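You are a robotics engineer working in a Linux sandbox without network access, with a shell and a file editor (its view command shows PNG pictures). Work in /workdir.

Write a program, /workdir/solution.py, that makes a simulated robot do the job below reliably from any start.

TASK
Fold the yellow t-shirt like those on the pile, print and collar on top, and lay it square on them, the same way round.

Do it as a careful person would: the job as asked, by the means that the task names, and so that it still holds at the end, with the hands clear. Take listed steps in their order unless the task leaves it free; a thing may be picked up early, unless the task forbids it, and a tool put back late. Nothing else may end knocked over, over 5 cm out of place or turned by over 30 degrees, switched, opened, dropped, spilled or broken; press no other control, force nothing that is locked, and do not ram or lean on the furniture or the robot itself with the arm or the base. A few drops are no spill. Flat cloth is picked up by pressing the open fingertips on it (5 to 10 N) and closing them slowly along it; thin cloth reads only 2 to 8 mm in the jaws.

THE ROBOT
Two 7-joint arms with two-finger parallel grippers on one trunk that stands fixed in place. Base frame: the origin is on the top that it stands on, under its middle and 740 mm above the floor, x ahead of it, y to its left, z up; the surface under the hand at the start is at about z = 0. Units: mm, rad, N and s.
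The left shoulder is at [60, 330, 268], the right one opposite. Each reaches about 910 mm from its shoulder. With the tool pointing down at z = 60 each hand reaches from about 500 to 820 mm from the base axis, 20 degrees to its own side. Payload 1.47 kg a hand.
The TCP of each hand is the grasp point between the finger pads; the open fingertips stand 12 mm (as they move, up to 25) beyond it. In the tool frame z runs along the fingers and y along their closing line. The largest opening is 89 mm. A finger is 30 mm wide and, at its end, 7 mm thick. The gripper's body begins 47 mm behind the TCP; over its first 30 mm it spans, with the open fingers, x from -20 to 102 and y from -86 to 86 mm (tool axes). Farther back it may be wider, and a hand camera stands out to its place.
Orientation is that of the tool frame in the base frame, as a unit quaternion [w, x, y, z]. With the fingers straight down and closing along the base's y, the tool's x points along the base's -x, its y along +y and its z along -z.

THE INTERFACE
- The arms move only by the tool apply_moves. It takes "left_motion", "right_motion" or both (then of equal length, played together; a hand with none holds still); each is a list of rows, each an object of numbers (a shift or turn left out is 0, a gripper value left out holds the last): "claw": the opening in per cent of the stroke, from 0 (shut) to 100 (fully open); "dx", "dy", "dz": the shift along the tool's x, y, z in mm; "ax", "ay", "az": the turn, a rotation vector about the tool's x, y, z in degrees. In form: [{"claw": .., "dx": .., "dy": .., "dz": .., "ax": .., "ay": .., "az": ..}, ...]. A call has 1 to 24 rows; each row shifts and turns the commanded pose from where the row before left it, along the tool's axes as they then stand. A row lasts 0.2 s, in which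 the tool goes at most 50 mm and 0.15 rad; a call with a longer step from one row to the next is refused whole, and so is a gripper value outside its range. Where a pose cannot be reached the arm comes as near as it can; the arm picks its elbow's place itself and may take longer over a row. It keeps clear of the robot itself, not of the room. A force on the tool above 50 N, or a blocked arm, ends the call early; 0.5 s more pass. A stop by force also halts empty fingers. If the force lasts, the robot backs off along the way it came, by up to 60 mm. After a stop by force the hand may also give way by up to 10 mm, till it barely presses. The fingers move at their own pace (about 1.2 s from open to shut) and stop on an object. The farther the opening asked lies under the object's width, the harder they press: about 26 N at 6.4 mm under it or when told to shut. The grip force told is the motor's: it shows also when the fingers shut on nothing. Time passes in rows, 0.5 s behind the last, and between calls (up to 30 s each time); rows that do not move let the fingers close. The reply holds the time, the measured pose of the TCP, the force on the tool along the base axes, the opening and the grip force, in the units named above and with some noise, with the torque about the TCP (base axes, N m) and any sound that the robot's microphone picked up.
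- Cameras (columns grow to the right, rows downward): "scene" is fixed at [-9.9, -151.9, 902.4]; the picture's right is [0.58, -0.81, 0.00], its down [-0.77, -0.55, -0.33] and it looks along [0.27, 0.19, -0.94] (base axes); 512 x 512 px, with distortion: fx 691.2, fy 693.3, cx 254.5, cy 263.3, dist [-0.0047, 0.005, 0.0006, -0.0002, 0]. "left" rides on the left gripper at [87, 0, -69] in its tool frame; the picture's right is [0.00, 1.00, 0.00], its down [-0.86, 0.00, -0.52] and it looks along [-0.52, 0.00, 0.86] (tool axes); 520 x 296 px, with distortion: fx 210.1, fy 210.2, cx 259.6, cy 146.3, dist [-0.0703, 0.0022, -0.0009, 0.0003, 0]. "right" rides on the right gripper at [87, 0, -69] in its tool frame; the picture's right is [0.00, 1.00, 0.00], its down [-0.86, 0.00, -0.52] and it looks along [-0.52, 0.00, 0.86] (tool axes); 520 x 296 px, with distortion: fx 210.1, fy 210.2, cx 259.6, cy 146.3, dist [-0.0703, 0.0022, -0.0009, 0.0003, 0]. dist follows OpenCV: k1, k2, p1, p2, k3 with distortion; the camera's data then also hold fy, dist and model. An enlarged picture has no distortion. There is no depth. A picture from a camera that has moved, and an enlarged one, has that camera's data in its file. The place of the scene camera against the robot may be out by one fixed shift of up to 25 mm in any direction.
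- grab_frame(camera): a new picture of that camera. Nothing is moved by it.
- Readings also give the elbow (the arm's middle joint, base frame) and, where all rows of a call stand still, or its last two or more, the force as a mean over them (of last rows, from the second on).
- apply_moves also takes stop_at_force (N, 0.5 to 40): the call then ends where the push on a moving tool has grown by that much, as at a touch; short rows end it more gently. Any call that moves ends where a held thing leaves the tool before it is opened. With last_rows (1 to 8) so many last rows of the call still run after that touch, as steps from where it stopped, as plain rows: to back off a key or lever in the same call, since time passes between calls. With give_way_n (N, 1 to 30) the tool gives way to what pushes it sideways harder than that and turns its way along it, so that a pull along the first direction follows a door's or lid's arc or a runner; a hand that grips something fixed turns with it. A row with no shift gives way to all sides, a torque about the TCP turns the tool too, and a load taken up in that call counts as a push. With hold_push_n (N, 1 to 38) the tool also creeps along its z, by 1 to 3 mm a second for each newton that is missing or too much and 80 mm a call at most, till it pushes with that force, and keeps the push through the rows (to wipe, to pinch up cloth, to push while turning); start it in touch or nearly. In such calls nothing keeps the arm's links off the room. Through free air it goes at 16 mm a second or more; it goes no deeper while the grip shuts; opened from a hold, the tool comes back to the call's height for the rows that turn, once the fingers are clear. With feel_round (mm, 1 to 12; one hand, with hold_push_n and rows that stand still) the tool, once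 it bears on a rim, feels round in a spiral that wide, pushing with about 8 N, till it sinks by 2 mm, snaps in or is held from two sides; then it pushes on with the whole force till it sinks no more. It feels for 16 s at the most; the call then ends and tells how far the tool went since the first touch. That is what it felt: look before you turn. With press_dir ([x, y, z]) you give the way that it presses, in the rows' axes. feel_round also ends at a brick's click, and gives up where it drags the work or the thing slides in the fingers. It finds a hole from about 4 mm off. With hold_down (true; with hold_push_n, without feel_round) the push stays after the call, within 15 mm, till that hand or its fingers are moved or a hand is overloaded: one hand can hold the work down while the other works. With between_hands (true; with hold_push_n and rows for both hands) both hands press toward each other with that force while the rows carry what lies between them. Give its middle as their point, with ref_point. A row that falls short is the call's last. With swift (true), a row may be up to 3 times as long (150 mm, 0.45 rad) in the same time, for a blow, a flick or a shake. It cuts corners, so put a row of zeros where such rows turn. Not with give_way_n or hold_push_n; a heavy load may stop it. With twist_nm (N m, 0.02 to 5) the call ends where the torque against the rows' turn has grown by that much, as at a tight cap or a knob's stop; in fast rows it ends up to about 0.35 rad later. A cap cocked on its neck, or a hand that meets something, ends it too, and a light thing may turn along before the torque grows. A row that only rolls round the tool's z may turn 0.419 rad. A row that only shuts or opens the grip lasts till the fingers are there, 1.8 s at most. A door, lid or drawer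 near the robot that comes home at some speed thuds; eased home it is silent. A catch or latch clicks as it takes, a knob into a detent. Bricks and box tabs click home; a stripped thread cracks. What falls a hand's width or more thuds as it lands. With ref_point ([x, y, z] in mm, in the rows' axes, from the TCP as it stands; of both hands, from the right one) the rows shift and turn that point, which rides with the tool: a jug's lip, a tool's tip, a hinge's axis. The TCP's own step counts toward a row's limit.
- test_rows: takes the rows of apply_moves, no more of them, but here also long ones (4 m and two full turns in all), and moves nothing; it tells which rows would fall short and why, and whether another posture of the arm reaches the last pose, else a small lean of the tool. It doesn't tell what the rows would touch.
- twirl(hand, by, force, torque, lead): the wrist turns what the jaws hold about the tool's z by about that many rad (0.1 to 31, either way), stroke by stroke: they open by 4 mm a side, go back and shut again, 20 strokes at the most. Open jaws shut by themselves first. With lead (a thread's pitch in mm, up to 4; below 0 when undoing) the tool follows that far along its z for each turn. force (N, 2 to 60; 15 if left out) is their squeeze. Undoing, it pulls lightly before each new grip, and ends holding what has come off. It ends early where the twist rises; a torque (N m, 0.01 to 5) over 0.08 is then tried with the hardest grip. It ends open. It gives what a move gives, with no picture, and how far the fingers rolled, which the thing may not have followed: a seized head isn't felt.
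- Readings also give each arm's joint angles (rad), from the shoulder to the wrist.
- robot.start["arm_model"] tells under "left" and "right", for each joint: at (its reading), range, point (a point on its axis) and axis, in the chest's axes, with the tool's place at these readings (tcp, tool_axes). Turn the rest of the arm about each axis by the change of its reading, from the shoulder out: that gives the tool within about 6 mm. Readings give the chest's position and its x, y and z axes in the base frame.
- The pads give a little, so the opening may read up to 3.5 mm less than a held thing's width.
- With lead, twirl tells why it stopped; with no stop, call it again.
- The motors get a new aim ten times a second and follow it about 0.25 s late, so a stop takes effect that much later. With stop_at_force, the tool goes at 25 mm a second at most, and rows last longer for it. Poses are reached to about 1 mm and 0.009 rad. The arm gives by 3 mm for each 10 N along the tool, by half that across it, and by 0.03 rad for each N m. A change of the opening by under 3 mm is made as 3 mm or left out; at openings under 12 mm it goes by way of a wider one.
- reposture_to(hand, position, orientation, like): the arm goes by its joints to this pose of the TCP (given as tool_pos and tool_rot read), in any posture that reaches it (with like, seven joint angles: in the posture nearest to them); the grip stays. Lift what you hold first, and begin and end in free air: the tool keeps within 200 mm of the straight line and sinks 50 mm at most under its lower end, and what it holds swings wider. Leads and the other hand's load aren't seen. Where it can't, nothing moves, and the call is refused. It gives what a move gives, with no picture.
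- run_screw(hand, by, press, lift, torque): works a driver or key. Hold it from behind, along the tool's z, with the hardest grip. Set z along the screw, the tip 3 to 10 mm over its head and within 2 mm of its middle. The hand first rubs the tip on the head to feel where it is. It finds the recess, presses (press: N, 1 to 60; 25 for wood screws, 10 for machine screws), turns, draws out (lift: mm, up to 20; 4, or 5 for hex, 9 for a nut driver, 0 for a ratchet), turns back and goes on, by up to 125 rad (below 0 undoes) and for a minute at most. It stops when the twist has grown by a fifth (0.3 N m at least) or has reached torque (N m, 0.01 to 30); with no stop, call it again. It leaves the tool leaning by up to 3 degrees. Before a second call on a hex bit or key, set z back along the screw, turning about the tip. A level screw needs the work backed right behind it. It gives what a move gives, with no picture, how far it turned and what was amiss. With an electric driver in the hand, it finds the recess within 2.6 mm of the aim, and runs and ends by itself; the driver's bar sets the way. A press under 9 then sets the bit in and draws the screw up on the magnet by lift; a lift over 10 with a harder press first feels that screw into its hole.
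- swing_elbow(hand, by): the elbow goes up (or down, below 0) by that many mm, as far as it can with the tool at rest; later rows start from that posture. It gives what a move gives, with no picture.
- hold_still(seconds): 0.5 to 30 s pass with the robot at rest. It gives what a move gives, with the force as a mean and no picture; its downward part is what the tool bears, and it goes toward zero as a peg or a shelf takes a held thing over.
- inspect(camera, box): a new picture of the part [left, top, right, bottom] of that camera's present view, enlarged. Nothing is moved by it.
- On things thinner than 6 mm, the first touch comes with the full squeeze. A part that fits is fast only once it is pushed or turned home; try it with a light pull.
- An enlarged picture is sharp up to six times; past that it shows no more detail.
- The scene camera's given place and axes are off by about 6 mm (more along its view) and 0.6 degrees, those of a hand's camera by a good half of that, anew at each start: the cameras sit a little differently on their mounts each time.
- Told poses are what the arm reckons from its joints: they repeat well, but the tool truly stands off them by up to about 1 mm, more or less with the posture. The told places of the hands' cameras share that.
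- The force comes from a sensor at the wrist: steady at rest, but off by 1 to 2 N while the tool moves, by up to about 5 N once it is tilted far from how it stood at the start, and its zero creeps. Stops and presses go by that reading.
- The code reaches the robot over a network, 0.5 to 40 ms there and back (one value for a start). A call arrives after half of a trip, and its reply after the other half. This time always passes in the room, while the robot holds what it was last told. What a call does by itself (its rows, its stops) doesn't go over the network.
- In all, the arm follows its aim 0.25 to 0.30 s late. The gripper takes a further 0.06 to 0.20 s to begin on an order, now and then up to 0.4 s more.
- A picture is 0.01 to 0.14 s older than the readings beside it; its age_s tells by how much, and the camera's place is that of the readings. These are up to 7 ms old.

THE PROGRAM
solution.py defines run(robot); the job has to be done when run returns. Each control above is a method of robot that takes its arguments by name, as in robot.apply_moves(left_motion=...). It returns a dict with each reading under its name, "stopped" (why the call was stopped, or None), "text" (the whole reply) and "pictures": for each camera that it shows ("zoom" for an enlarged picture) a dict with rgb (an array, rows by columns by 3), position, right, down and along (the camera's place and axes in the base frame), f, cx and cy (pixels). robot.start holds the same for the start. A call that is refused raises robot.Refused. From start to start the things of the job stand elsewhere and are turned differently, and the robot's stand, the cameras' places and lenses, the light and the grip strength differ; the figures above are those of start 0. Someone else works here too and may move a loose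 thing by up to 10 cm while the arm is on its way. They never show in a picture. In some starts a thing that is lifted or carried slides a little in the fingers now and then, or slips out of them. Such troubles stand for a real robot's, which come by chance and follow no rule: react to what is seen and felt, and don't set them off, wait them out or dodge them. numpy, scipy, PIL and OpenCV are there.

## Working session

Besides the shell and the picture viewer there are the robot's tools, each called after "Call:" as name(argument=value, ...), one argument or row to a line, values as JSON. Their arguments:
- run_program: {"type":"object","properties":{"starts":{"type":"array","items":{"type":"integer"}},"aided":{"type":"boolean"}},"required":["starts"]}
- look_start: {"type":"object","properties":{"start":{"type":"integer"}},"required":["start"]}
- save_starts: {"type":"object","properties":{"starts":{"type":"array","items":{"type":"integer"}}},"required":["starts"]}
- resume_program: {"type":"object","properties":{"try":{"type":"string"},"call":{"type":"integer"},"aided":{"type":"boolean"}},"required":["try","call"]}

Start 0 reads:
t: 0.0
left_tool_pos: [388.2, -52.9, 278.3]
left_tool_rot: [0.001, -0.001, 1.0, 0.0]
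left_wrist_force: [0.0, 0.0, 0.0]
left_wrist_torque: [0.0, 0.0, 0.0]
left_opening: 88.9
left_finger_force: 0.0
left_joint angles: [0.78, 0.089, 0.086, 1.791, -0.009, 1.262, -2.272]
left_elbow: [111.9, 272.2, 555.0]
right_tool_pos: [343.8, -408.4, 337.5]
right_tool_rot: [0.0, 0.0, 1.0, 0.0]
right_wrist_force: [0.0, 0.0, 0.0]
right_wrist_torque: [0.0, 0.0, 0.0]
right_opening: 88.9
right_finger_force: 0.1
right_joint angles: [-0.902, -0.712, 0.426, 2.271, 0.272, 1.538, 2.56]
right_elbow: [-18.8, -195.1, 521.2]
chest position: [-0.2, 0.1, 268.1]
chest axes: [[1.0, -0.0002, 0.0], [0.0002, 1.0, 0.0], [0.0, 0.0, 1.0]]
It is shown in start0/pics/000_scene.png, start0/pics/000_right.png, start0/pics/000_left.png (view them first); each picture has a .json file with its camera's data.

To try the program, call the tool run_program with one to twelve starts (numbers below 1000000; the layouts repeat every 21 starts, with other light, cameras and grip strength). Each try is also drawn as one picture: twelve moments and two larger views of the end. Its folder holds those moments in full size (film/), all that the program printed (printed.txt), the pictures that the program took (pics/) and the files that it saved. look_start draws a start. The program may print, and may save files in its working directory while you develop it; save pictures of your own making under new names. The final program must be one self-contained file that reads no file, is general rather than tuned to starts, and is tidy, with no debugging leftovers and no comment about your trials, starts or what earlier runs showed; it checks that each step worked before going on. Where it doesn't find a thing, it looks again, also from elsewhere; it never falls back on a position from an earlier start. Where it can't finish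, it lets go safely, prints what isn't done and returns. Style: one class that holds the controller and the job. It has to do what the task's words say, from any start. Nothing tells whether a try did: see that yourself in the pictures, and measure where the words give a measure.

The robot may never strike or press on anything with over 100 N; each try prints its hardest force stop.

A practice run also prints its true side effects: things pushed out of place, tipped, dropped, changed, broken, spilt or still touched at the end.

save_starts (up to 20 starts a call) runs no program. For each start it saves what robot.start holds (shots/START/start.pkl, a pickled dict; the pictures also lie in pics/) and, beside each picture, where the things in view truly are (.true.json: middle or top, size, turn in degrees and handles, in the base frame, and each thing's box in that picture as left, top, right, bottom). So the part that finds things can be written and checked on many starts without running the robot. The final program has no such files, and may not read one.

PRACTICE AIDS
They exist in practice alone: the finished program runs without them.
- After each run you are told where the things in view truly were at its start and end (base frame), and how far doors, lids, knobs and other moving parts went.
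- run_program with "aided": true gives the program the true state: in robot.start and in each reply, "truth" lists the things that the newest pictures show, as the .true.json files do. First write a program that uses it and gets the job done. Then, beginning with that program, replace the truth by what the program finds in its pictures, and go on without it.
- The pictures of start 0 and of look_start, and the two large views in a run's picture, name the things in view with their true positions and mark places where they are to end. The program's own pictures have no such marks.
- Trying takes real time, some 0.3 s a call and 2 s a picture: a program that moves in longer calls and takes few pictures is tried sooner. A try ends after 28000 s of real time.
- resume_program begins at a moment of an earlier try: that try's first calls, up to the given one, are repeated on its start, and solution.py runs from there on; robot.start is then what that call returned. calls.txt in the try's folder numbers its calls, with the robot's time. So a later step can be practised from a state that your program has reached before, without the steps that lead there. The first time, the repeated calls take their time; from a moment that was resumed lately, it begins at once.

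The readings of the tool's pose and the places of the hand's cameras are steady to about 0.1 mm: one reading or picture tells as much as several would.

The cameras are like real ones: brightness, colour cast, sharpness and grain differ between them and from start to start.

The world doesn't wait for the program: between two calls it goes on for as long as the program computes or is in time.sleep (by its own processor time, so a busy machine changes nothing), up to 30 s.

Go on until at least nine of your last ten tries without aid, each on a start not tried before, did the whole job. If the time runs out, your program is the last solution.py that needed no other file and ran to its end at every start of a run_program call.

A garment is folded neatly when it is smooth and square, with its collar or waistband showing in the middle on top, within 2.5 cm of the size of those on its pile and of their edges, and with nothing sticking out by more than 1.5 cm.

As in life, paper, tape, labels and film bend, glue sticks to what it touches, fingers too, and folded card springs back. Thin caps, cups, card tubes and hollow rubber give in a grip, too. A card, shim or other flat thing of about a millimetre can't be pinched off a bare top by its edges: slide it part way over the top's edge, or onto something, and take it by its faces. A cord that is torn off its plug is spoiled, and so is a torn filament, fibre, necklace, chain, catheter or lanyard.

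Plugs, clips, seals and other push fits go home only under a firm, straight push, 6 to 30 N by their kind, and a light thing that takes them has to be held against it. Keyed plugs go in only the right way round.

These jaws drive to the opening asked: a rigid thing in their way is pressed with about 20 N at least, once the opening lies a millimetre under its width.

```bash
cd /workdir; ls -laR . | head -60; cat start0/pics/*.json; nproc; free -g; python3 -V
```

```text
.:
total 16
drwxr-xr-x  4 agent agent 4096 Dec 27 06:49 .
drwxr-xr-x 22 root  root  4096 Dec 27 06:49 ..
drwxr-xr-x  2 agent agent 4096 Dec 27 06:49 pics
drwxr-xr-x  3 agent agent 4096 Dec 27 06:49 start0

./pics:
total 8
drwxr-xr-x 2 agent agent 4096 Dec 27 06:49 .
drwxr-xr-x 4 agent agent 4096 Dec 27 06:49 ..

./start0:
total 12
drwxr-xr-x 3 agent agent 4096 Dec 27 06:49 .
drwxr-xr-x 4 agent agent 4096 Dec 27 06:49 ..
drwxr-xr-x 2 agent agent 4096 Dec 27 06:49 pics

./start0/pics:
total 684
drwxr-xr-x 2 agent agent   4096 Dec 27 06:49 .
drwxr-xr-x 3 agent agent   4096 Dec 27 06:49 ..
-rw-r--r-- 1 agent agent    271 Jan  1  1970 000_left.json
-rw-r--r-- 1 agent agent 196160 Jan  1  1970 000_left.png
-rw-r--r-- 1 agent agent    274 Jan  1  1970 000_right.json
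-rw-r--r-- 1 agent agent 191922 Jan  1  1970 000_right.png
-rw-r--r-- 1 agent agent    272 Jan  1  1970 000_scene.json
-rw-r--r-- 1 agent agent 289412 Jan  1  1970 000_scene.png
{"position": [301.4, -51.5, 347.9], "right": [-0.001, 1.0, -0.0004], "down": [0.8557, 0.0011, 0.5175], "along": [0.5175, 0.0001, -0.8557], "f": 210.1, "cx": 259.6, "cy": 146.3, "fy": 210.2, "dist": [-0.0703, 0.0022, -0.0009, 0.0003, 0], "model": "radial", "age_s": 0.119}{"position": [257.5, -407.4, 406.9], "right": [0.0004, 1.0, -0.0001], "down": [0.8562, -0.0002, 0.5165], "along": [0.5165, -0.0003, -0.8562], "f": 210.1, "cx": 259.6, "cy": 146.3, "fy": 210.2, "dist": [-0.0703, 0.0022, -0.0009, 0.0003, 0], "model": "radial", "age_s": 0.129}{"position": [-9.9, -151.9, 902.4], "right": [0.5822, -0.813, 0.0], "down": [-0.7673, -0.5495, -0.3305], "along": [0.2687, 0.1924, -0.9438], "f": 691.2, "cx": 254.5, "cy": 263.3, "fy": 693.3, "dist": [-0.0047, 0.005, 0.0006, -0.0002, 0], "model": "radial", "age_s": 0.135}2
               total        used        free      shared  buff/cache   available
Mem:               3           0           3           0           0           3
Swap:              0           0           0
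Python 3.13.15
```

View /workdir/start0/pics/000_scene.png

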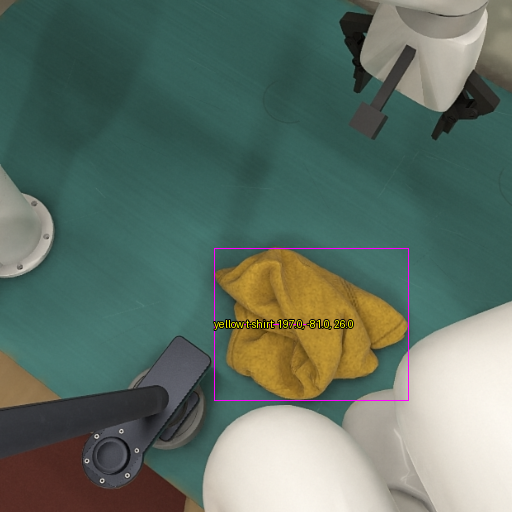

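View /workdir/start0/pics/000_right.png

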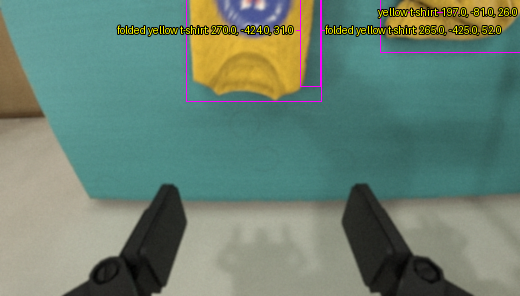

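View /workdir/start0/pics/000_left.png

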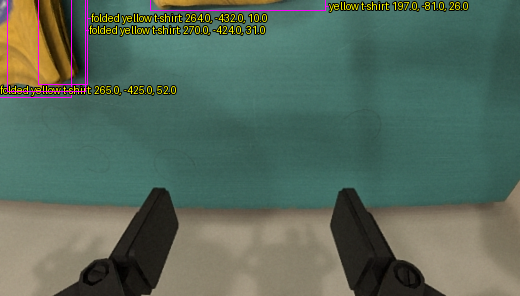

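Call:
save_starts(
  starts=[0,1,2,3,4,5,6,7,8,9,10,11,12,13,14,15,16,17,18,19],
)

```text
shots/0: start.pkl, pics/000_scene.true.json, pics/000_right.true.json, pics/000_left.true.json
shots/1: start.pkl, pics/000_scene.true.json, pics/000_right.true.json, pics/000_left.true.json
shots/2: start.pkl, pics/000_scene.true.json, pics/000_right.true.json, pics/000_left.true.json
shots/3: start.pkl, pics/000_scene.true.json, pics/000_right.true.json, pics/000_left.true.json
shots/4: start.pkl, pics/000_scene.true.json, pics/000_right.true.json, pics/000_left.true.json
shots/5: start.pkl, pics/000_scene.true.json, pics/000_right.true.json, pics/000_left.true.json
shots/6: start.pkl, pics/000_scene.true.json, pics/000_right.true.json, pics/000_left.true.json
shots/7: start.pkl, pics/000_scene.true.json, pics/000_right.true.json, pics/000_left.true.json
shots/8: start.pkl, pics/000_scene.true.json, pics/000_right.true.json, pics/000_left.true.json
shots/9: start.pkl, pics/000_scene.true.json, pics/000_right.true.json, pics/000_left.true.json
shots/10: start.pkl, pics/000_scene.true.json, pics/000_right.true.json, pics/000_left.true.json
shots/11: start.pkl, pics/000_scene.true.json, pics/000_right.true.json, pics/000_left.true.json
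shots/12: start.pkl, pics/000_scene.true.json, pics/000_right.true.json, pics/000_left.true.json
shots/13: start.pkl, pics/000_scene.true.json, pics/000_right.true.json, pics/000_left.true.json
shots/14: start.pkl, pics/000_scene.true.json, pics/000_right.true.json, pics/000_left.true.json
shots/15: start.pkl, pics/000_scene.true.json, pics/000_right.true.json, pics/000_left.true.json
shots/16: start.pkl, pics/000_scene.true.json, pics/000_right.true.json, pics/000_left.true.json
shots/17: start.pkl, pics/000_scene.true.json, pics/000_right.true.json, pics/000_left.true.json
shots/18: start.pkl, pics/000_scene.true.json, pics/000_right.true.json, pics/000_left.true.json
shots/19: start.pkl, pics/000_scene.true.json, pics/000_right.true.json, pics/000_left.true.json
```

Call:
look_start(
  start=1,
)

```text
t: 0.0
left_tool_pos: [401.8, 498.8, 286.1]
left_tool_rot: [0.0, 0.0, 1.0, 0.0]
left_wrist_force: [0.0, 0.0, 0.0]
left_wrist_torque: [0.0, 0.0, 0.0]
left_opening: 88.7
left_finger_force: 0.0
left_joint angles: [-1.194, -0.415, 0.621, 2.197, 0.246, 1.297, 2.459]
left_elbow: [59.1, 245.0, 553.0]
right_tool_pos: [494.6, 32.2, 305.5]
right_tool_rot: [0.0, 0.001, 1.0, 0.0]
right_wrist_force: [0.0, 0.0, 0.0]
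right_wrist_torque: [0.0, 0.0, 0.0]
right_opening: 88.7
right_finger_force: 0.0
right_joint angles: [0.52, 0.316, 0.216, 1.424, -0.066, 1.41, -2.403]
right_elbow: [175.1, -251.0, 531.0]
chest position: [-0.0, 0.1, 268.1]
chest axes: [[1.0, -0.0002, 0.0], [0.0002, 1.0, 0.0], [0.0, 0.0, 1.0]]
pictures: runs/002_start1/pics/000_scene.png, runs/002_start1/pics/000_right.png, runs/002_start1/pics/000_left.png
```

Call:
save_starts(
  starts=[20,21,22],
)

```text
shots/20: start.pkl, pics/000_scene.true.json, pics/000_right.true.json, pics/000_left.true.json
shots/21: start.pkl, pics/000_scene.true.json, pics/000_right.true.json, pics/000_left.true.json
shots/22: start.pkl, pics/000_scene.true.json, pics/000_right.true.json, pics/000_left.true.json
```

```bash
cd /workdir; ls shots/0 shots/0/pics; cat shots/0/pics/*.true.json; python3 -c "
import pickle
s=pickle.load(open('shots/0/start.pkl','rb'))
for k,v in s.items():
    if k=='pictures':
        for c,p in v.items(): print(c,{a:(b if a!='rgb' else b.shape) for a,b in p.items()})
    else: print(k,repr(v))
"; pip list 2>/dev/null; which gcc g++ cc clang
```

```text
shots/0:
pics
start.pkl

shots/0/pics:
000_left.json
000_left.png
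000_left.true.json
000_right.json
000_right.png
000_right.true.json
000_scene.json
000_scene.png
000_scene.true.json
{"time_s": 0.0, "things": [{"name": "yellow t-shirt", "centre": [197.0, -81.0, 26.0], "corners": [[277.0, -189.0, 7.0], [251.0, 20.0, 8.0], [94.0, -25.0, 5.0], [121.0, -147.0, 31.0]], "top_z": 73.0, "own_corners": [[213.0, -91.0, 1.0], [191.0, -28.0, 1.0], [176.0, 11.0, 5.0], [248.0, -166.0, 1.0]], "lies_open": 0.24, "neck": [218.0, 32.0, 1.0], "box": [150, -35, 325, 10]}, {"name": "folded yellow t-shirt", "centre": [265.0, -425.0, 52.0], "size": [189.0, 229.0, 21.0], "yaw": -96.0, "tilt": 0, "foot_top_z": [42.0, 62.0], "box": [-21, -24, 71, 97]}, {"name": "folded yellow t-shirt", "centre": [270.0, -424.0, 31.0], "size": [189.0, 229.0, 21.0], "yaw": -95.0, "tilt": 0, "foot_top_z": [18.0, 43.0], "box": [7, -26, 85, 91]}, {"name": "folded yellow t-shirt", "centre": [264.0, -432.0, 10.0], "size": [189.0, 229.0, 21.0], "yaw": -97.0, "tilt": 0, "foot_top_z": [-2.0, 22.0], "box": [38, -26, 87, 84]}]}{"time_s": 0.0, "things": [{"name": "yellow t-shirt", "centre": [197.0, -81.0, 26.0], "corners": [[277.0, -189.0, 7.0], [251.0, 20.0, 8.0], [94.0, -25.0, 5.0], [121.0, -147.0, 31.0]], "top_z": 73.0, "own_corners": [[213.0, -91.0, 1.0], [191.0, -28.0, 1.0], [176.0, 11.0, 5.0], [248.0, -166.0, 1.0]], "lies_open": 0.24, "neck": [218.0, 32.0, 1.0], "box": [380, -32, 534, 52]}, {"name": "folded yellow t-shirt", "centre": [265.0, -425.0, 52.0], "size": [189.0, 229.0, 21.0], "yaw": -96.0, "tilt": 0, "foot_top_z": [42.0, 62.0], "box": [186, -35, 321, 101]}, {"name": "folded yellow t-shirt", "centre": [270.0, -424.0, 31.0], "size": [189.0, 229.0, 21.0], "yaw": -95.0, "tilt": 0, "foot_top_z": [18.0, 43.0], "box": [300, -26, 320, 86]}, {"name": "folded yellow t-shirt", "centre":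 [264.0, -432.0, 10.0], "size": [189.0, 229.0, 21.0], "yaw": -97.0, "tilt": 0, "foot_top_z": [-2.0, 22.0]}]}{"time_s": 0.0, "things": [{"name": "yellow t-shirt", "centre": [197.0, -81.0, 26.0], "corners": [[277.0, -189.0, 7.0], [251.0, 20.0, 8.0], [94.0, -25.0, 5.0], [121.0, -147.0, 31.0]], "top_z": 73.0, "own_corners": [[213.0, -91.0, 1.0], [191.0, -28.0, 1.0], [176.0, 11.0, 5.0], [248.0, -166.0, 1.0]], "lies_open": 0.24, "neck": [218.0, 32.0, 1.0], "box": [214, 248, 408, 400]}, {"name": "folded yellow t-shirt", "centre": [265.0, -425.0, 52.0], "size": [189.0, 229.0, 21.0], "yaw": -96.0, "tilt": 0, "foot_top_z": [42.0, 62.0]}, {"name": "folded yellow t-shirt", "centre": [270.0, -424.0, 31.0], "size": [189.0, 229.0, 21.0], "yaw": -95.0, "tilt": 0, "foot_top_z": [18.0, 43.0]}, {"name": "folded yellow t-shirt", "centre": [264.0, -432.0, 10.0], "size": [189.0, 229.0, 21.0], "yaw": -97.0, "tilt": 0, "foot_top_z": [-2.0, 22.0]}]}stopped None
text 't: 0.0\nleft_tool_pos: [388.2, -52.9, 278.3]\nleft_tool_rot: [0.001, -0.001, 1.0, 0.0]\nleft_wrist_force: [0.0, 0.0, 0.0]\nleft_wrist_torque: [0.0, 0.0, 0.0]\nleft_opening: 88.9\nleft_finger_force: 0.0\nleft_joint angles: [0.78, 0.089, 0.086, 1.791, -0.009, 1.262, -2.272]\nleft_elbow: [111.9, 272.2, 555.0]\nright_tool_pos: [343.8, -408.4, 337.5]\nright_tool_rot: [0.0, 0.0, 1.0, 0.0]\nright_wrist_force: [0.0, 0.0, 0.0]\nright_wrist_torque: [0.0, 0.0, 0.0]\nright_opening: 88.9\nright_finger_force: 0.1\nright_joint angles: [-0.902, -0.712, 0.426, 2.271, 0.272, 1.538, 2.56]\nright_elbow: [-18.8, -195.1, 521.2]\nchest position: [-0.2, 0.1, 268.1]\nchest axes: [[1.0, -0.0002, 0.0], [0.0002, 1.0, 0.0], [0.0, 0.0, 1.0]]'
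t 0.0
left_tool_pos [388.2, -52.9, 278.3]
left_tool_rot [0.001, -0.001, 1.0, 0.0]
left_wrist_force [0.0, 0.0, 0.0]
left_wrist_torque [0.0, 0.0, 0.0]
left_opening 88.9
left_finger_force 0.0
left_joint angles [0.78, 0.089, 0.086, 1.791, -0.009, 1.262, -2.272]
left_elbow [111.9, 272.2, 555.0]
right_tool_pos [343.8, -408.4, 337.5]
right_tool_rot [0.0, 0.0, 1.0, 0.0]
right_wrist_force [0.0, 0.0, 0.0]
right_wrist_torque [0.0, 0.0, 0.0]
right_opening 88.9
right_finger_force 0.1
right_joint angles [-0.902, -0.712, 0.426, 2.271, 0.272, 1.538, 2.56]
right_elbow [-18.8, -195.1, 521.2]
chest position [-0.2, 0.1, 268.1]
chest axes [[1.0, -0.0002, 0.0], [0.0002, 1.0, 0.0], [0.0, 0.0, 1.0]]
scene {'position': array([  -9.9, -151.9,  902.4]), 'right': array([ 0.5822, -0.813 ,  0.    ]), 'down': array([-0.7673, -0.5495, -0.3305]), 'along': array([ 0.2687,  0.1924, -0.9438]), 'f': 691.2, 'cx': 254.5, 'cy': 263.3, 'fy': 693.3, 'dist': array([-0.0047,  0.005 ,  0.0006, -0.0002,  0.    ]), 'model': 'radial', 'age_s': 0.135, 'rgb': (512, 512, 3)}
right {'position': array([ 257.5, -407.4,  406.9]), 'right': array([ 4.e-04,  1.e+00, -1.e-04]), 'down': array([ 8.562e-01, -2.000e-04,  5.165e-01]), 'along': array([ 5.165e-01, -3.000e-04, -8.562e-01]), 'f': 210.1, 'cx': 259.6, 'cy': 146.3, 'fy': 210.2, 'dist': array([-0.0703,  0.0022, -0.0009,  0.0003,  0.    ]), 'model': 'radial', 'age_s': 0.129, 'rgb': (296, 520, 3)}
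left {'position': array([301.4, -51.5, 347.9]), 'right': array([-1.e-03,  1.e+00, -4.e-04]), 'down': array([0.8557, 0.0011, 0.5175]), 'along': array([ 5.175e-01,  1.000e-04, -8.557e-01]), 'f': 210.1, 'cx': 259.6, 'cy': 146.3, 'fy': 210.2, 'dist': array([-0.0703,  0.0022, -0.0009,  0.0003,  0.    ]), 'model': 'radial', 'age_s': 0.119, 'rgb': (296, 520, 3)}
arm_model {'left': {'at': [0.78016, 0.08866, 0.08587, 1.79088, -0.00838, 1.26135, -2.27207], 'range': [[-3.05433, 3.05433], [-2.02458, 2.05949], [-3.05433, 3.05433], [-0.05236, 3.15905], [-3.05433, 3.05433], [-1.65806, 3.10669], [-3.05433, 3.05433]], 'point': [[60.0, 330.0, 0.0], [60.0, 330.0, 0.0], [78.5, 311.7, 291.9], [112.3, 271.9, 287.2], [338.9, 5.3, 257.1], [338.9, 5.3, 257.1], [388.1, -52.8, 160.2]], 'axis': [[0.0, 0.0, -1.0], [0.7035, 0.7107, 0.0], [-0.063, 0.0623, -0.9961], [0.7615, 0.6481, -0.0076], [-0.6158, 0.7271, 0.3036], [0.7632, 0.6462, 0.0005], [-0.001, 0.0005, 1.0]], 'slides': [False, False, False, False, False, False, False], 'tcp': [388.3, -52.8, 10.4], 'tool_axes': [[-1.0, -0.0013, -0.001], [-0.0013, 1.0, -0.0005], [0.001, -0.0005, -1.0]]}, 'right': {'at': [-0.90164, -0.7114, 0.42534, 2.27085, 0.27279, 1.53764, 2.56127], 'range': [[-3.05433, 3.05433], [-2.02458, 2.05949], [-3.05433, 3.05433], [-0.05236, 3.15905], [-3.05433, 3.05433], [-1.65806, 3.10669], [-3.05433, 3.05433]], 'point': [[60.0, -330.0, 0.0], [60.0, -330.0, 0.0], [-58.7, -180.0, 222.0], [-19.2, -194.9, 253.2], [280.6, -366.5, 316.5], [280.6, -366.5, 316.5], [344.1, -408.2, 219.5]], 'axis': [[0.0, 0.0, 1.0], [0.7843, 0.6204, 0.0], [-0.4051, 0.5121, 0.7574], [0.5206, 0.8102, -0.2694], [0.8358, -0.548, -0.0331], [0.5483, 0.8363, -0.0001], [0.0, -0.0001, -1.0]], 'slides': [False, False, False, False, False, False, False], 'tcp': [344.1, -408.2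, 69.7], 'tool_axes': [[-1.0, 0.0, 0.0], [0.0, 1.0, -0.0001], [0.0, -0.0001, -1.0]]}}which: no gcc in (/usr/local/sbin:/usr/local/bin:/usr/sbin:/usr/bin:/sbin:/bin)
which: no g++ in (/usr/local/sbin:/usr/local/bin:/usr/sbin:/usr/bin:/sbin:/bin)
which: no cc in (/usr/local/sbin:/usr/local/bin:/usr/sbin:/usr/bin:/sbin:/bin)
which: no clang in (/usr/local/sbin:/usr/local/bin:/usr/sbin:/usr/bin:/sbin:/bin)
```

```bash
cd /workdir; python3 -c "
import importlib.metadata as m
for d in m.distributions(): print(d.name,d.version)
"
mkdir -p tmp; python3 - <<'E'
import pickle,json,numpy as np,cv2
from PIL import Image
ims=[];hs=[]
for i in range(23):
    s=pickle.load(open(f'shots/{i}/start.pkl','rb'))
    p=s['pictures']
    things={}
    for c in ('scene','left','right'):
        for t in json.load(open(f'shots/{i}/pics/000_{c}.true.json'))['things']:
            things[(t['name'],tuple(t['centre']))]=t
    print(i,s['left_tool_pos'],s['right_tool_pos'],p['scene']['position'],p['scene']['along'],p['scene']['f'])
    for t in things.values():
        t.pop('box',None);t.pop('corners',None);print('    ',t)
    im=p['scene']['rgb'].copy();cv2.putText(im,str(i),(5,30),0,1,(255,0,0),2)
    ims.append(cv2.resize(im,(384,384),interpolation=cv2.INTER_AREA))
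    im=np.vstack([p['left']['rgb'],p['right']['rgb']]).copy();cv2.putText(im,str(i),(5,30),0,1,(255,0,0),2)
    hs.append(cv2.resize(im,None,fx=.6,fy=.6,interpolation=cv2.INTER_AREA))
ims.append(ims[0]*0);hs.append(hs[0]*0)
for k in range(2):
    Image.fromarray(np.vstack([np.hstack(ims[12*k+4*r:12*k+4*r+4]) for r in range(3)])).save(f'tmp/sc{k}.png')
    Image.fromarray(np.vstack([np.hstack(hs[12*k+4*r:12*k+4*r+4]) for r in range(3)])).save(f'tmp/h{k}.png')
E
```

```text
opencv-python-headless 4.12.0.88
PyOpenGL 3.1.10
scipy 1.16.1
pillow 12.3.0
fsspec 2024.12.0
numpy 2.3.5
absl-py 2.2.2
glfw 2.10.0
mujoco 3.10.0
etils 1.12.0
typing_extensions 4.15.0
importlib_resources 6.4.4
zipp 3.21.0
0 [388.2, -52.9, 278.3] [343.8, -408.4, 337.5] [  -9.9 -151.9  902.4] [ 0.2687  0.1924 -0.9438] 691.2
     {'name': 'yellow t-shirt', 'centre': [197.0, -81.0, 26.0], 'top_z': 73.0, 'own_corners': [[213.0, -91.0, 1.0], [191.0, -28.0, 1.0], [176.0, 11.0, 5.0], [248.0, -166.0, 1.0]], 'lies_open': 0.24, 'neck': [218.0, 32.0, 1.0]}
     {'name': 'folded yellow t-shirt', 'centre': [265.0, -425.0, 52.0], 'size': [189.0, 229.0, 21.0], 'yaw': -96.0, 'tilt': 0, 'foot_top_z': [42.0, 62.0]}
     {'name': 'folded yellow t-shirt', 'centre': [270.0, -424.0, 31.0], 'size': [189.0, 229.0, 21.0], 'yaw': -95.0, 'tilt': 0, 'foot_top_z': [18.0, 43.0]}
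     {'name': 'folded yellow t-shirt', 'centre': [264.0, -432.0, 10.0], 'size': [189.0, 229.0, 21.0], 'yaw': -97.0, 'tilt': 0, 'foot_top_z': [-2.0, 22.0]}
1 [401.8, 498.8, 286.1] [494.6, 32.2, 305.5] [443.8 404.1 946. ] [-0.3749 -0.3492 -0.8588] 691.2
     {'name': 'yellow t-shirt', 'centre': [215.0, 195.0, 26.0], 'top_z': 73.0, 'own_corners': [[233.0, 189.0, 1.0], [197.0, 245.0, 1.0], [174.0, 281.0, 5.0], [284.0, 124.0, 1.0]], 'lies_open': 0.24, 'neck': [210.0, 310.0, 1.0]}
     {'name': 'folded yellow t-shirt', 'centre': [204.0, -80.0, 52.0], 'size': [189.0, 229.0, 21.0], 'yaw': -104.0, 'tilt': 0, 'foot_top_z': [42.0, 62.0]}
     {'name': 'folded yellow t-shirt', 'centre': [210.0, -82.0, 31.0], 'size': [189.0, 229.0, 21.0], 'yaw': -103.0, 'tilt': 0, 'foot_top_z': [18.0, 43.0]}
     {'name': 'folded yellow t-shirt', 'centre': [203.0, -85.0, 10.0], 'size': [189.0, 229.0, 21.0], 'yaw': -105.0, 'tilt': 0, 'foot_top_z': [-2.0, 22.0]}
2 [365.0, 526.8, 330.0] [387.7, 54.4, 341.1] [311.2 248.  926.9] [-0.1451 -0.1359 -0.98  ] 691.2
     {'name': 'yellow t-shirt', 'centre': [349.0, 244.0, 26.0], 'top_z': 73.0, 'own_corners': [[335.0, 256.0, 1.0], [348.0, 190.0, 1.0], [356.0, 149.0, 5.0], [312.0, 335.0, 1.0]], 'lies_open': 0.24, 'neck': [311.0, 135.0, 1.0]}
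     {'name': 'folded yellow t-shirt', 'centre': [221.0, 534.0, 52.0], 'size': [189.0, 229.0, 21.0], 'yaw': 91.0, 'tilt': 0, 'foot_top_z': [42.0, 62.0]}
     {'name': 'folded yellow t-shirt', 'centre': [213.0, 528.0, 31.0], 'size': [189.0, 229.0, 21.0], 'yaw': 92.0, 'tilt': 0, 'foot_top_z': [18.0, 43.0]}
     {'name': 'folded yellow t-shirt', 'centre': [221.0, 536.0, 10.0], 'size': [189.0, 229.0, 21.0], 'yaw': 89.0, 'tilt': 0, 'foot_top_z': [-2.0, 22.0]}
3 [413.9, 207.5, 307.2] [382.1, -85.1, 332.1] [-18.9  80.1 830.1] [ 0.3944 -0.0181 -0.9187] 691.2
     {'name': 'yellow t-shirt', 'centre': [253.0, 15.0, 26.0], 'top_z': 73.0, 'own_corners': [[235.0, 18.0, 1.0], [281.0, -31.0, 1.0], [310.0, -61.0, 5.0], [172.0, 72.0, 1.0]], 'lies_open': 0.24, 'neck': [280.0, -97.0, 1.0]}
     {'name': 'folded yellow t-shirt', 'centre': [318.0, 348.0, 52.0], 'size': [189.0, 229.0, 21.0], 'yaw': 111.0, 'tilt': 0, 'foot_top_z': [42.0, 62.0]}
     {'name': 'folded yellow t-shirt', 'centre': [315.0, 344.0, 31.0], 'size': [189.0, 229.0, 21.0], 'yaw': 112.0, 'tilt': 0, 'foot_top_z': [18.0, 43.0]}
     {'name': 'folded yellow t-shirt', 'centre': [318.0, 349.0, 10.0], 'size': [189.0, 229.0, 21.0], 'yaw': 109.0, 'tilt': 0, 'foot_top_z': [-2.0, 22.0]}
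4 [384.8, 73.4, 348.5] [376.7, -268.4, 348.5] [ 208.4 -253.2  883.9] [-0.0439  0.294  -0.9548] 691.2
     {'name': 'yellow t-shirt', 'centre': [306.0, -7.0, 26.0], 'top_z': 73.0, 'own_corners': [[288.0, -4.0, 1.0], [331.0, -55.0, 1.0], [358.0, -87.0, 5.0], [229.0, 54.0, 1.0]], 'lies_open': 0.24, 'neck': [326.0, -121.0, 1.0]}
     {'name': 'folded yellow t-shirt', 'centre': [351.0, 310.0, 52.0], 'size': [189.0, 229.0, 21.0], 'yaw': 89.0, 'tilt': 0, 'foot_top_z': [42.0, 62.0]}
     {'name': 'folded yellow t-shirt', 'centre': [344.0, 305.0, 31.0], 'size': [189.0, 229.0, 21.0], 'yaw': 90.0, 'tilt': 0, 'foot_top_z': [18.0, 43.0]}
     {'name': 'folded yellow t-shirt', 'centre': [351.0, 314.0, 10.0], 'size': [189.0, 229.0, 21.0], 'yaw': 88.0, 'tilt': 0, 'foot_top_z': [-2.0, 22.0]}
5 [373.3, 118.5, 341.1] [424.9, -183.6, 289.1] [ -15.7 -132.7  820.3] [ 0.4275  0.112  -0.897 ] 691.2
     {'name': 'yellow t-shirt', 'centre': [321.0, -74.0, 26.0], 'top_z': 73.0, 'own_corners': [[305.0, -64.0, 1.0], [327.0, -127.0, 1.0], [342.0, -166.0, 5.0], [270.0, 11.0, 1.0]], 'lies_open': 0.24, 'neck': [300.0, -187.0, 1.0]}
     {'name': 'folded yellow t-shirt', 'centre': [326.0, 253.0, 52.0], 'size': [189.0, 229.0, 21.0], 'yaw': 120.0, 'tilt': 0, 'foot_top_z': [42.0, 62.0]}
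     {'name': 'folded yellow t-shirt', 'centre': [324.0, 251.0, 31.0], 'size': [189.0, 229.0, 21.0], 'yaw': 121.0, 'tilt': 0, 'foot_top_z': [18.0, 43.0]}
     {'name': 'folded yellow t-shirt', 'centre': [326.0, 259.0, 10.0], 'size': [189.0, 229.0, 21.0], 'yaw': 119.0, 'tilt': 0, 'foot_top_z': [-2.0, 22.0]}
6 [368.2, 486.8, 303.8] [455.0, 84.8, 301.5] [197.3 220.8 912. ] [ 0.001  -0.1092 -0.994 ] 691.2
     {'name': 'yellow t-shirt', 'centre': [358.0, 182.0, 26.0], 'top_z': 73.0, 'own_corners': [[341.0, 190.0, 1.0], [370.0, 130.0, 1.0], [388.0, 92.0, 5.0], [299.0, 261.0, 1.0]], 'lies_open': 0.24, 'neck': [348.0, 67.0, 1.0]}
     {'name': 'folded yellow t-shirt', 'centre': [218.0, 549.0, 52.0], 'size': [189.0, 229.0, 21.0], 'yaw': 61.0, 'tilt': 0, 'foot_top_z': [42.0, 62.0]}
     {'name': 'folded yellow t-shirt', 'centre': [213.0, 543.0, 31.0], 'size': [189.0, 229.0, 21.0], 'yaw': 62.0, 'tilt': 0, 'foot_top_z': [18.0, 43.0]}
     {'name': 'folded yellow t-shirt', 'centre': [221.0, 546.0, 10.0], 'size': [189.0, 229.0, 21.0], 'yaw': 59.0, 'tilt': 0, 'foot_top_z': [-2.0, 22.0]}
7 [415.7, 203.2, 302.6] [424.9, -183.4, 262.1] [170.5 -16.6 899.7] [ 0.0086  0.0585 -0.9982] 691.2
     {'name': 'yellow t-shirt', 'centre': [309.0, 16.0, 26.0], 'top_z': 73.0, 'own_corners': [[290.0, 17.0, 1.0], [341.0, -27.0, 1.0], [373.0, -54.0, 5.0], [223.0, 64.0, 1.0]], 'lies_open': 0.24, 'neck': [347.0, -93.0, 1.0]}
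     {'name': 'folded yellow t-shirt', 'centre': [326.0, 321.0, 52.0], 'size': [189.0, 229.0, 21.0], 'yaw': 91.0, 'tilt': 0, 'foot_top_z': [42.0, 62.0]}
     {'name': 'folded yellow t-shirt', 'centre': [318.0, 314.0, 31.0], 'size': [189.0, 229.0, 21.0], 'yaw': 93.0, 'tilt': 0, 'foot_top_z': [18.0, 43.0]}
     {'name': 'folded yellow t-shirt', 'centre': [325.0, 323.0, 10.0], 'size': [189.0, 229.0, 21.0], 'yaw': 90.0, 'tilt': 0, 'foot_top_z': [-2.0, 22.0]}
8 [389.6, 480.7, 290.5] [386.7, 62.1, 318.2] [281.8 487.4 899.7] [-0.198  -0.4879 -0.8502] 691.2
     {'name': 'yellow t-shirt', 'centre': [249.0, 135.0, 26.0], 'top_z': 73.0, 'own_corners': [[266.0, 128.0, 1.0], [234.0, 186.0, 1.0], [213.0, 223.0, 5.0], [313.0, 59.0, 1.0]], 'lies_open': 0.24, 'neck': [252.0, 250.0, 1.0]}
     {'name': 'folded yellow t-shirt', 'centre': [259.0, -148.0, 52.0], 'size': [189.0, 229.0, 21.0], 'yaw': -62.0, 'tilt': 0, 'foot_top_z': [42.0, 62.0]}
     {'name': 'folded yellow t-shirt', 'centre': [261.0, -146.0, 31.0], 'size': [189.0, 229.0, 21.0], 'yaw': -61.0, 'tilt': 0, 'foot_top_z': [18.0, 43.0]}
     {'name': 'folded yellow t-shirt', 'centre': [259.0, -154.0, 10.0], 'size': [189.0, 229.0, 21.0], 'yaw': -64.0, 'tilt': 0, 'foot_top_z': [-2.0, 22.0]}
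9 [388.2, 436.7, 328.2] [388.2, 52.6, 361.4] [ 69.6  82.  855.4] [ 0.2411  0.2673 -0.933 ] 691.2
     {'name': 'yellow t-shirt', 'centre': [291.0, 351.0, 26.0], 'top_z': 73.0, 'own_corners': [[277.0, 363.0, 1.0], [288.0, 297.0, 1.0], [295.0, 256.0, 5.0], [256.0, 443.0, 1.0]], 'lies_open': 0.24, 'neck': [249.0, 243.0, 1.0]}
     {'name': 'folded yellow t-shirt', 'centre': [290.0, 692.0, 52.0], 'size': [189.0, 229.0, 21.0], 'yaw': 75.0, 'tilt': 0, 'foot_top_z': [42.0, 62.0]}
     {'name': 'folded yellow t-shirt', 'centre': [285.0, 693.0, 31.0], 'size': [189.0, 229.0, 21.0], 'yaw': 76.0, 'tilt': 0, 'foot_top_z': [18.0, 43.0]}
     {'name': 'folded yellow t-shirt', 'centre': [292.0, 696.0, 10.0], 'size': [189.0, 229.0, 21.0], 'yaw': 73.0, 'tilt': 0, 'foot_top_z': [-2.0, 22.0]}
10 [462.7, -10.9, 283.2] [357.5, -554.2, 331.6] [ -18.  -240.8  902.8] [ 0.4028  0.2558 -0.8788] 691.2
     {'name': 'yellow t-shirt', 'centre': [308.0, -216.0, 26.0], 'top_z': 73.0, 'own_corners': [[294.0, -203.0, 1.0], [303.0, -269.0, 1.0], [309.0, -311.0, 5.0], [276.0, -123.0, 1.0]], 'lies_open': 0.24, 'neck': [263.0, -322.0, 1.0]}
     {'name': 'folded yellow t-shirt', 'centre': [277.0, 111.0, 52.0], 'size': [189.0, 229.0, 21.0], 'yaw': 79.0, 'tilt': 0, 'foot_top_z': [42.0, 62.0]}
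     {'name': 'folded yellow t-shirt', 'centre': [272.0, 115.0, 31.0], 'size': [189.0, 229.0, 21.0], 'yaw': 80.0, 'tilt': 0, 'foot_top_z': [18.0, 43.0]}
     {'name': 'folded yellow t-shirt', 'centre': [278.0, 118.0, 10.0], 'size': [189.0, 229.0, 21.0], 'yaw': 78.0, 'tilt': 0, 'foot_top_z': [-2.0, 22.0]}
11 [363.1, 146.8, 360.9] [370.3, -128.3, 338.2] [-22.6 -25.8 839.9] [ 0.3986  0.0319 -0.9166] 691.2
     {'name': 'yellow t-shirt', 'centre': [235.0, 53.0, 26.0], 'top_z': 73.0, 'own_corners': [[221.0, 66.0, 1.0], [229.0, 0.0, 1.0], [235.0, -42.0, 5.0], [204.0, 146.0, 1.0]], 'lies_open': 0.24, 'neck': [189.0, -53.0, 1.0]}
     {'name': 'folded yellow t-shirt', 'centre': [364.0, 349.0, 52.0], 'size': [189.0, 229.0, 21.0], 'yaw': 76.0, 'tilt': 0, 'foot_top_z': [42.0, 62.0]}
     {'name': 'folded yellow t-shirt', 'centre': [359.0, 351.0, 31.0], 'size': [189.0, 229.0, 21.0], 'yaw': 77.0, 'tilt': 0, 'foot_top_z': [18.0, 43.0]}
     {'name': 'folded yellow t-shirt', 'centre': [366.0, 354.0, 10.0], 'size': [189.0, 229.0, 21.0], 'yaw': 75.0, 'tilt': 0, 'foot_top_z': [-2.0, 22.0]}
12 [434.4, 158.9, 297.7] [392.2, -246.5, 276.0] [  -2.3 -253.9  890. ] [ 0.2324  0.4563 -0.859 ] 691.2
     {'name': 'yellow t-shirt', 'centre': [209.0, -3.0, 26.0], 'top_z': 73.0, 'own_corners': [[227.0, -7.0, 1.0], [185.0, 45.0, 1.0], [158.0, 77.0, 5.0], [285.0, -66.0, 1.0]], 'lies_open': 0.24, 'neck': [191.0, 111.0, 1.0]}
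     {'name': 'folded yellow t-shirt', 'centre': [287.0, -416.0, 52.0], 'size': [189.0, 229.0, 21.0], 'yaw': -79.0, 'tilt': 0, 'foot_top_z': [42.0, 62.0]}
     {'name': 'folded yellow t-shirt', 'centre': [293.0, -405.0, 31.0], 'size': [189.0, 229.0, 21.0], 'yaw': -78.0, 'tilt': 0, 'foot_top_z': [18.0, 43.0]}
     {'name': 'folded yellow t-shirt', 'centre': [289.0, -412.0, 10.0], 'size': [189.0, 229.0, 21.0], 'yaw': -81.0, 'tilt': 0, 'foot_top_z': [-2.0, 22.0]}
13 [357.6, 531.6, 350.7] [462.4, 12.1, 357.9] [ 99.4  11.5 912.7] [ 0.1532  0.4057 -0.9011] 572.7
     {'name': 'yellow t-shirt', 'centre': [267.0, 328.0, 26.0], 'top_z': 73.0, 'own_corners': [[250.0, 338.0, 1.0], [273.0, 275.0, 1.0], [289.0, 236.0, 5.0], [215.0, 412.0, 1.0]], 'lies_open': 0.23, 'neck': [246.0, 215.0, 1.0]}
     {'name': 'folded yellow t-shirt', 'centre': [213.0, 640.0, 52.0], 'size': [189.0, 229.0, 21.0], 'yaw': 83.0, 'tilt': 0, 'foot_top_z': [42.0, 62.0]}
     {'name': 'folded yellow t-shirt', 'centre': [208.0, 640.0, 31.0], 'size': [189.0, 229.0, 21.0], 'yaw': 84.0, 'tilt': 0, 'foot_top_z': [18.0, 43.0]}
     {'name': 'folded yellow t-shirt', 'centre': [214.0, 648.0, 10.0], 'size': [189.0, 229.0, 21.0], 'yaw': 81.0, 'tilt': 0, 'foot_top_z': [-2.0, 22.0]}
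14 [388.5, 341.6, 348.6] [456.2, -77.1, 362.3] [-16.7 124.9 928.4] [ 0.3488  0.0041 -0.9372] 599.4
     {'name': 'yellow t-shirt', 'centre': [295.0, 28.0, 26.0], 'top_z': 73.0, 'own_corners': [[279.0, 39.0, 1.0], [298.0, -25.0, 1.0], [311.0, -65.0, 5.0], [249.0, 116.0, 1.0]], 'lies_open': 0.24, 'neck': [267.0, -83.0, 1.0]}
     {'name': 'folded yellow t-shirt', 'centre': [296.0, 491.0, 52.0], 'size': [189.0, 229.0, 21.0], 'yaw': 98.0, 'tilt': 0, 'foot_top_z': [42.0, 62.0]}
     {'name': 'folded yellow t-shirt', 'centre': [290.0, 480.0, 31.0], 'size': [189.0, 229.0, 21.0], 'yaw': 99.0, 'tilt': 0, 'foot_top_z': [18.0, 43.0]}
     {'name': 'folded yellow t-shirt', 'centre': [294.0, 487.0, 10.0], 'size': [189.0, 229.0, 21.0], 'yaw': 96.0, 'tilt': 0, 'foot_top_z': [-2.0, 22.0]}
15 [353.5, 534.2, 338.0] [389.5, 41.5, 348.8] [315.4 282.7 970.6] [-0.2595 -0.2636 -0.9291] 691.2
     {'name': 'yellow t-shirt', 'centre': [233.0, 148.0, 26.0], 'top_z': 73.0, 'own_corners': [[214.0, 147.0, 1.0], [268.0, 108.0, 1.0], [303.0, 84.0, 5.0], [143.0, 188.0, 1.0]], 'lies_open': 0.24, 'neck': [280.0, 43.0, 1.0]}
     {'name': 'folded yellow t-shirt', 'centre': [290.0, 512.0, 52.0], 'size': [189.0, 229.0, 21.0], 'yaw': 81.0, 'tilt': 0, 'foot_top_z': [42.0, 62.0]}
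     {'name': 'folded yellow t-shirt', 'centre': [285.0, 514.0, 31.0], 'size': [189.0, 229.0, 21.0], 'yaw': 82.0, 'tilt': 0, 'foot_top_z': [18.0, 43.0]}
     {'name': 'folded yellow t-shirt', 'centre': [292.0, 520.0, 10.0], 'size': [189.0, 229.0, 21.0], 'yaw': 79.0, 'tilt': 0, 'foot_top_z': [-2.0, 22.0]}
16 [357.5, 159.3, 354.0] [437.9, -148.7, 276.4] [186.7  48.7 876.7] [-0.0196 -0.058  -0.9981] 691.2
     {'name': 'yellow t-shirt', 'centre': [247.0, -3.0, 26.0], 'top_z': 73.0, 'own_corners': [[230.0, 6.0, 1.0], [257.0, -56.0, 1.0], [275.0, -94.0, 5.0], [189.0, 77.0, 1.0]], 'lies_open': 0.24, 'neck': [234.0, -117.0, 1.0]}
     {'name': 'folded yellow t-shirt', 'centre': [268.0, 455.0, 52.0], 'size': [189.0, 229.0, 21.0], 'yaw': 80.0, 'tilt': 0, 'foot_top_z': [42.0, 62.0]}
     {'name': 'folded yellow t-shirt', 'centre': [263.0, 458.0, 31.0], 'size': [189.0, 229.0, 21.0], 'yaw': 81.0, 'tilt': 0, 'foot_top_z': [18.0, 43.0]}
17 [388.2, 251.5, 346.9] [379.9, -93.1, 290.7] [ 14.3 -48.9 861.3] [ 0.3815  0.1213 -0.9164] 615.1
     {'name': 'yellow t-shirt', 'centre': [354.0, -10.0, 26.0], 'top_z': 73.0, 'own_corners': [[336.0, -5.0, 1.0], [376.0, -59.0, 1.0], [401.0, -92.0, 5.0], [281.0, 57.0, 1.0]], 'lies_open': 0.24, 'neck': [367.0, -124.0, 1.0]}
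     {'name': 'folded yellow t-shirt', 'centre': [277.0, 402.0, 52.0], 'size': [189.0, 229.0, 21.0], 'yaw': 97.0, 'tilt': 0, 'foot_top_z': [42.0, 62.0]}
     {'name': 'folded yellow t-shirt', 'centre': [270.0, 391.0, 31.0], 'size': [189.0, 229.0, 21.0], 'yaw': 99.0, 'tilt': 0, 'foot_top_z': [18.0, 43.0]}
     {'name': 'folded yellow t-shirt', 'centre': [275.0, 399.0, 10.0], 'size': [189.0, 229.0, 21.0], 'yaw': 96.0, 'tilt': 0, 'foot_top_z': [-2.0, 22.0]}
18 [404.4, 224.6, 283.6] [362.0, -149.2, 320.1] [ 331.  -128.   863.2] [-0.2123  0.2076 -0.9549] 691.2
     {'name': 'yellow t-shirt', 'centre': [327.0, -19.0, 26.0], 'top_z': 73.0, 'own_corners': [[310.0, -13.0, 1.0], [345.0, -70.0, 1.0], [367.0, -105.0, 5.0], [260.0, 53.0, 1.0]], 'lies_open': 0.24, 'neck': [330.0, -134.0, 1.0]}
     {'name': 'folded yellow t-shirt', 'centre': [328.0, 388.0, 52.0], 'size': [189.0, 229.0, 21.0], 'yaw': 73.0, 'tilt': 0, 'foot_top_z': [42.0, 62.0]}
     {'name': 'folded yellow t-shirt', 'centre': [323.0, 388.0, 31.0], 'size': [189.0, 229.0, 21.0], 'yaw': 74.0, 'tilt': 0, 'foot_top_z': [18.0, 43.0]}
     {'name': 'folded yellow t-shirt', 'centre': [330.0, 390.0, 10.0], 'size': [189.0, 229.0, 21.0], 'yaw': 72.0, 'tilt': 0, 'foot_top_z': [-2.0, 22.0]}
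19 [388.8, 43.1, 306.1] [363.5, -356.0, 310.1] [ 213.8 -221.9  924.8] [-0.1573  0.2492 -0.9556] 691.2
     {'name': 'yellow t-shirt', 'centre': [216.0, -133.0, 26.0], 'top_z': 73.0, 'own_corners': [[197.0, -129.0, 1.0], [239.0, -181.0, 1.0], [265.0, -214.0, 5.0], [140.0, -69.0, 1.0]], 'lies_open': 0.24, 'neck': [232.0, -247.0, 1.0]}
     {'name': 'folded yellow t-shirt', 'centre': [274.0, 281.0, 52.0], 'size': [189.0, 229.0, 21.0], 'yaw': 82.0, 'tilt': 0, 'foot_top_z': [42.0, 62.0]}
     {'name': 'folded yellow t-shirt', 'centre': [268.0, 283.0, 31.0], 'size': [189.0, 229.0, 21.0], 'yaw': 83.0, 'tilt': 0, 'foot_top_z': [18.0, 43.0]}
     {'name': 'folded yellow t-shirt', 'centre': [275.0, 290.0, 10.0], 'size': [189.0, 229.0, 21.0], 'yaw': 81.0, 'tilt': 0, 'foot_top_z': [-2.0, 22.0]}
20 [384.8, -74.1, 310.8] [383.6, -525.2, 318.2] [ 184.7 -254.1  928.2] [ 0.0115  0.1799 -0.9836] 691.2
     {'name': 'yellow t-shirt', 'centre': [332.0, -228.0, 26.0], 'top_z': 73.0, 'own_corners': [[314.0, -220.0, 1.0], [346.0, -279.0, 1.0], [366.0, -316.0, 5.0], [268.0, -152.0, 1.0]], 'lies_open': 0.24, 'neck': [327.0, -342.0, 1.0]}
     {'name': 'folded yellow t-shirt', 'centre': [263.0, 88.0, 52.0], 'size': [189.0, 229.0, 21.0], 'yaw': 105.0, 'tilt': 0, 'foot_top_z': [42.0, 62.0]}
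     {'name': 'folded yellow t-shirt', 'centre': [258.0, 80.0, 31.0], 'size': [189.0, 229.0, 21.0], 'yaw': 106.0, 'tilt': 0, 'foot_top_z': [18.0, 43.0]}
     {'name': 'folded yellow t-shirt', 'centre': [262.0, 86.0, 10.0], 'size': [189.0, 229.0, 21.0], 'yaw': 104.0, 'tilt': 0, 'foot_top_z': [-2.0, 22.0]}
21 [453.8, -89.5, 260.9] [318.3, -475.6, 279.4] [  -2.4 -182.1  940.2] [ 0.2763  0.199  -0.9402] 691.2
     {'name': 'yellow t-shirt', 'centre': [197.0, -81.0, 26.0], 'top_z': 73.0, 'own_corners': [[213.0, -91.0, 1.0], [191.0, -28.0, 1.0], [176.0, 11.0, 5.0], [248.0, -166.0, 1.0]], 'lies_open': 0.24, 'neck': [218.0, 32.0, 1.0]}
     {'name': 'folded yellow t-shirt', 'centre': [265.0, -425.0, 52.0], 'size': [189.0, 229.0, 21.0], 'yaw': -96.0, 'tilt': 0, 'foot_top_z': [42.0, 62.0]}
     {'name': 'folded yellow t-shirt', 'centre': [270.0, -424.0, 31.0], 'size': [189.0, 229.0, 21.0], 'yaw': -95.0, 'tilt': 0, 'foot_top_z': [18.0, 43.0]}
     {'name': 'folded yellow t-shirt', 'centre': [264.0, -432.0, 10.0], 'size': [189.0, 229.0, 21.0], 'yaw': -97.0, 'tilt': 0, 'foot_top_z': [-2.0, 22.0]}
22 [387.2, 510.8, 299.5] [463.1, 12.8, 357.5] [ -83.4  -73.6 1238.4] [ 0.3067  0.1203 -0.9442] 691.2
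     {'name': 'yellow t-shirt', 'centre': [215.0, 195.0, 26.0], 'top_z': 73.0, 'own_corners': [[233.0, 189.0, 1.0], [197.0, 245.0, 1.0], [173.0, 281.0, 5.0], [284.0, 124.0, 1.0]], 'lies_open': 0.24, 'neck': [210.0, 310.0, 1.0]}
     {'name': 'folded yellow t-shirt', 'centre': [204.0, -80.0, 52.0], 'size': [189.0, 229.0, 21.0], 'yaw': -104.0, 'tilt': 0, 'foot_top_z': [42.0, 62.0]}
     {'name': 'folded yellow t-shirt', 'centre': [210.0, -82.0, 31.0], 'size': [189.0, 229.0, 21.0], 'yaw': -103.0, 'tilt': 0, 'foot_top_z': [18.0, 43.0]}
     {'name': 'folded yellow t-shirt', 'centre': [203.0, -85.0, 10.0], 'size': [189.0, 229.0, 21.0], 'yaw': -105.0, 'tilt': 0, 'foot_top_z': [-2.0, 22.0]}
```

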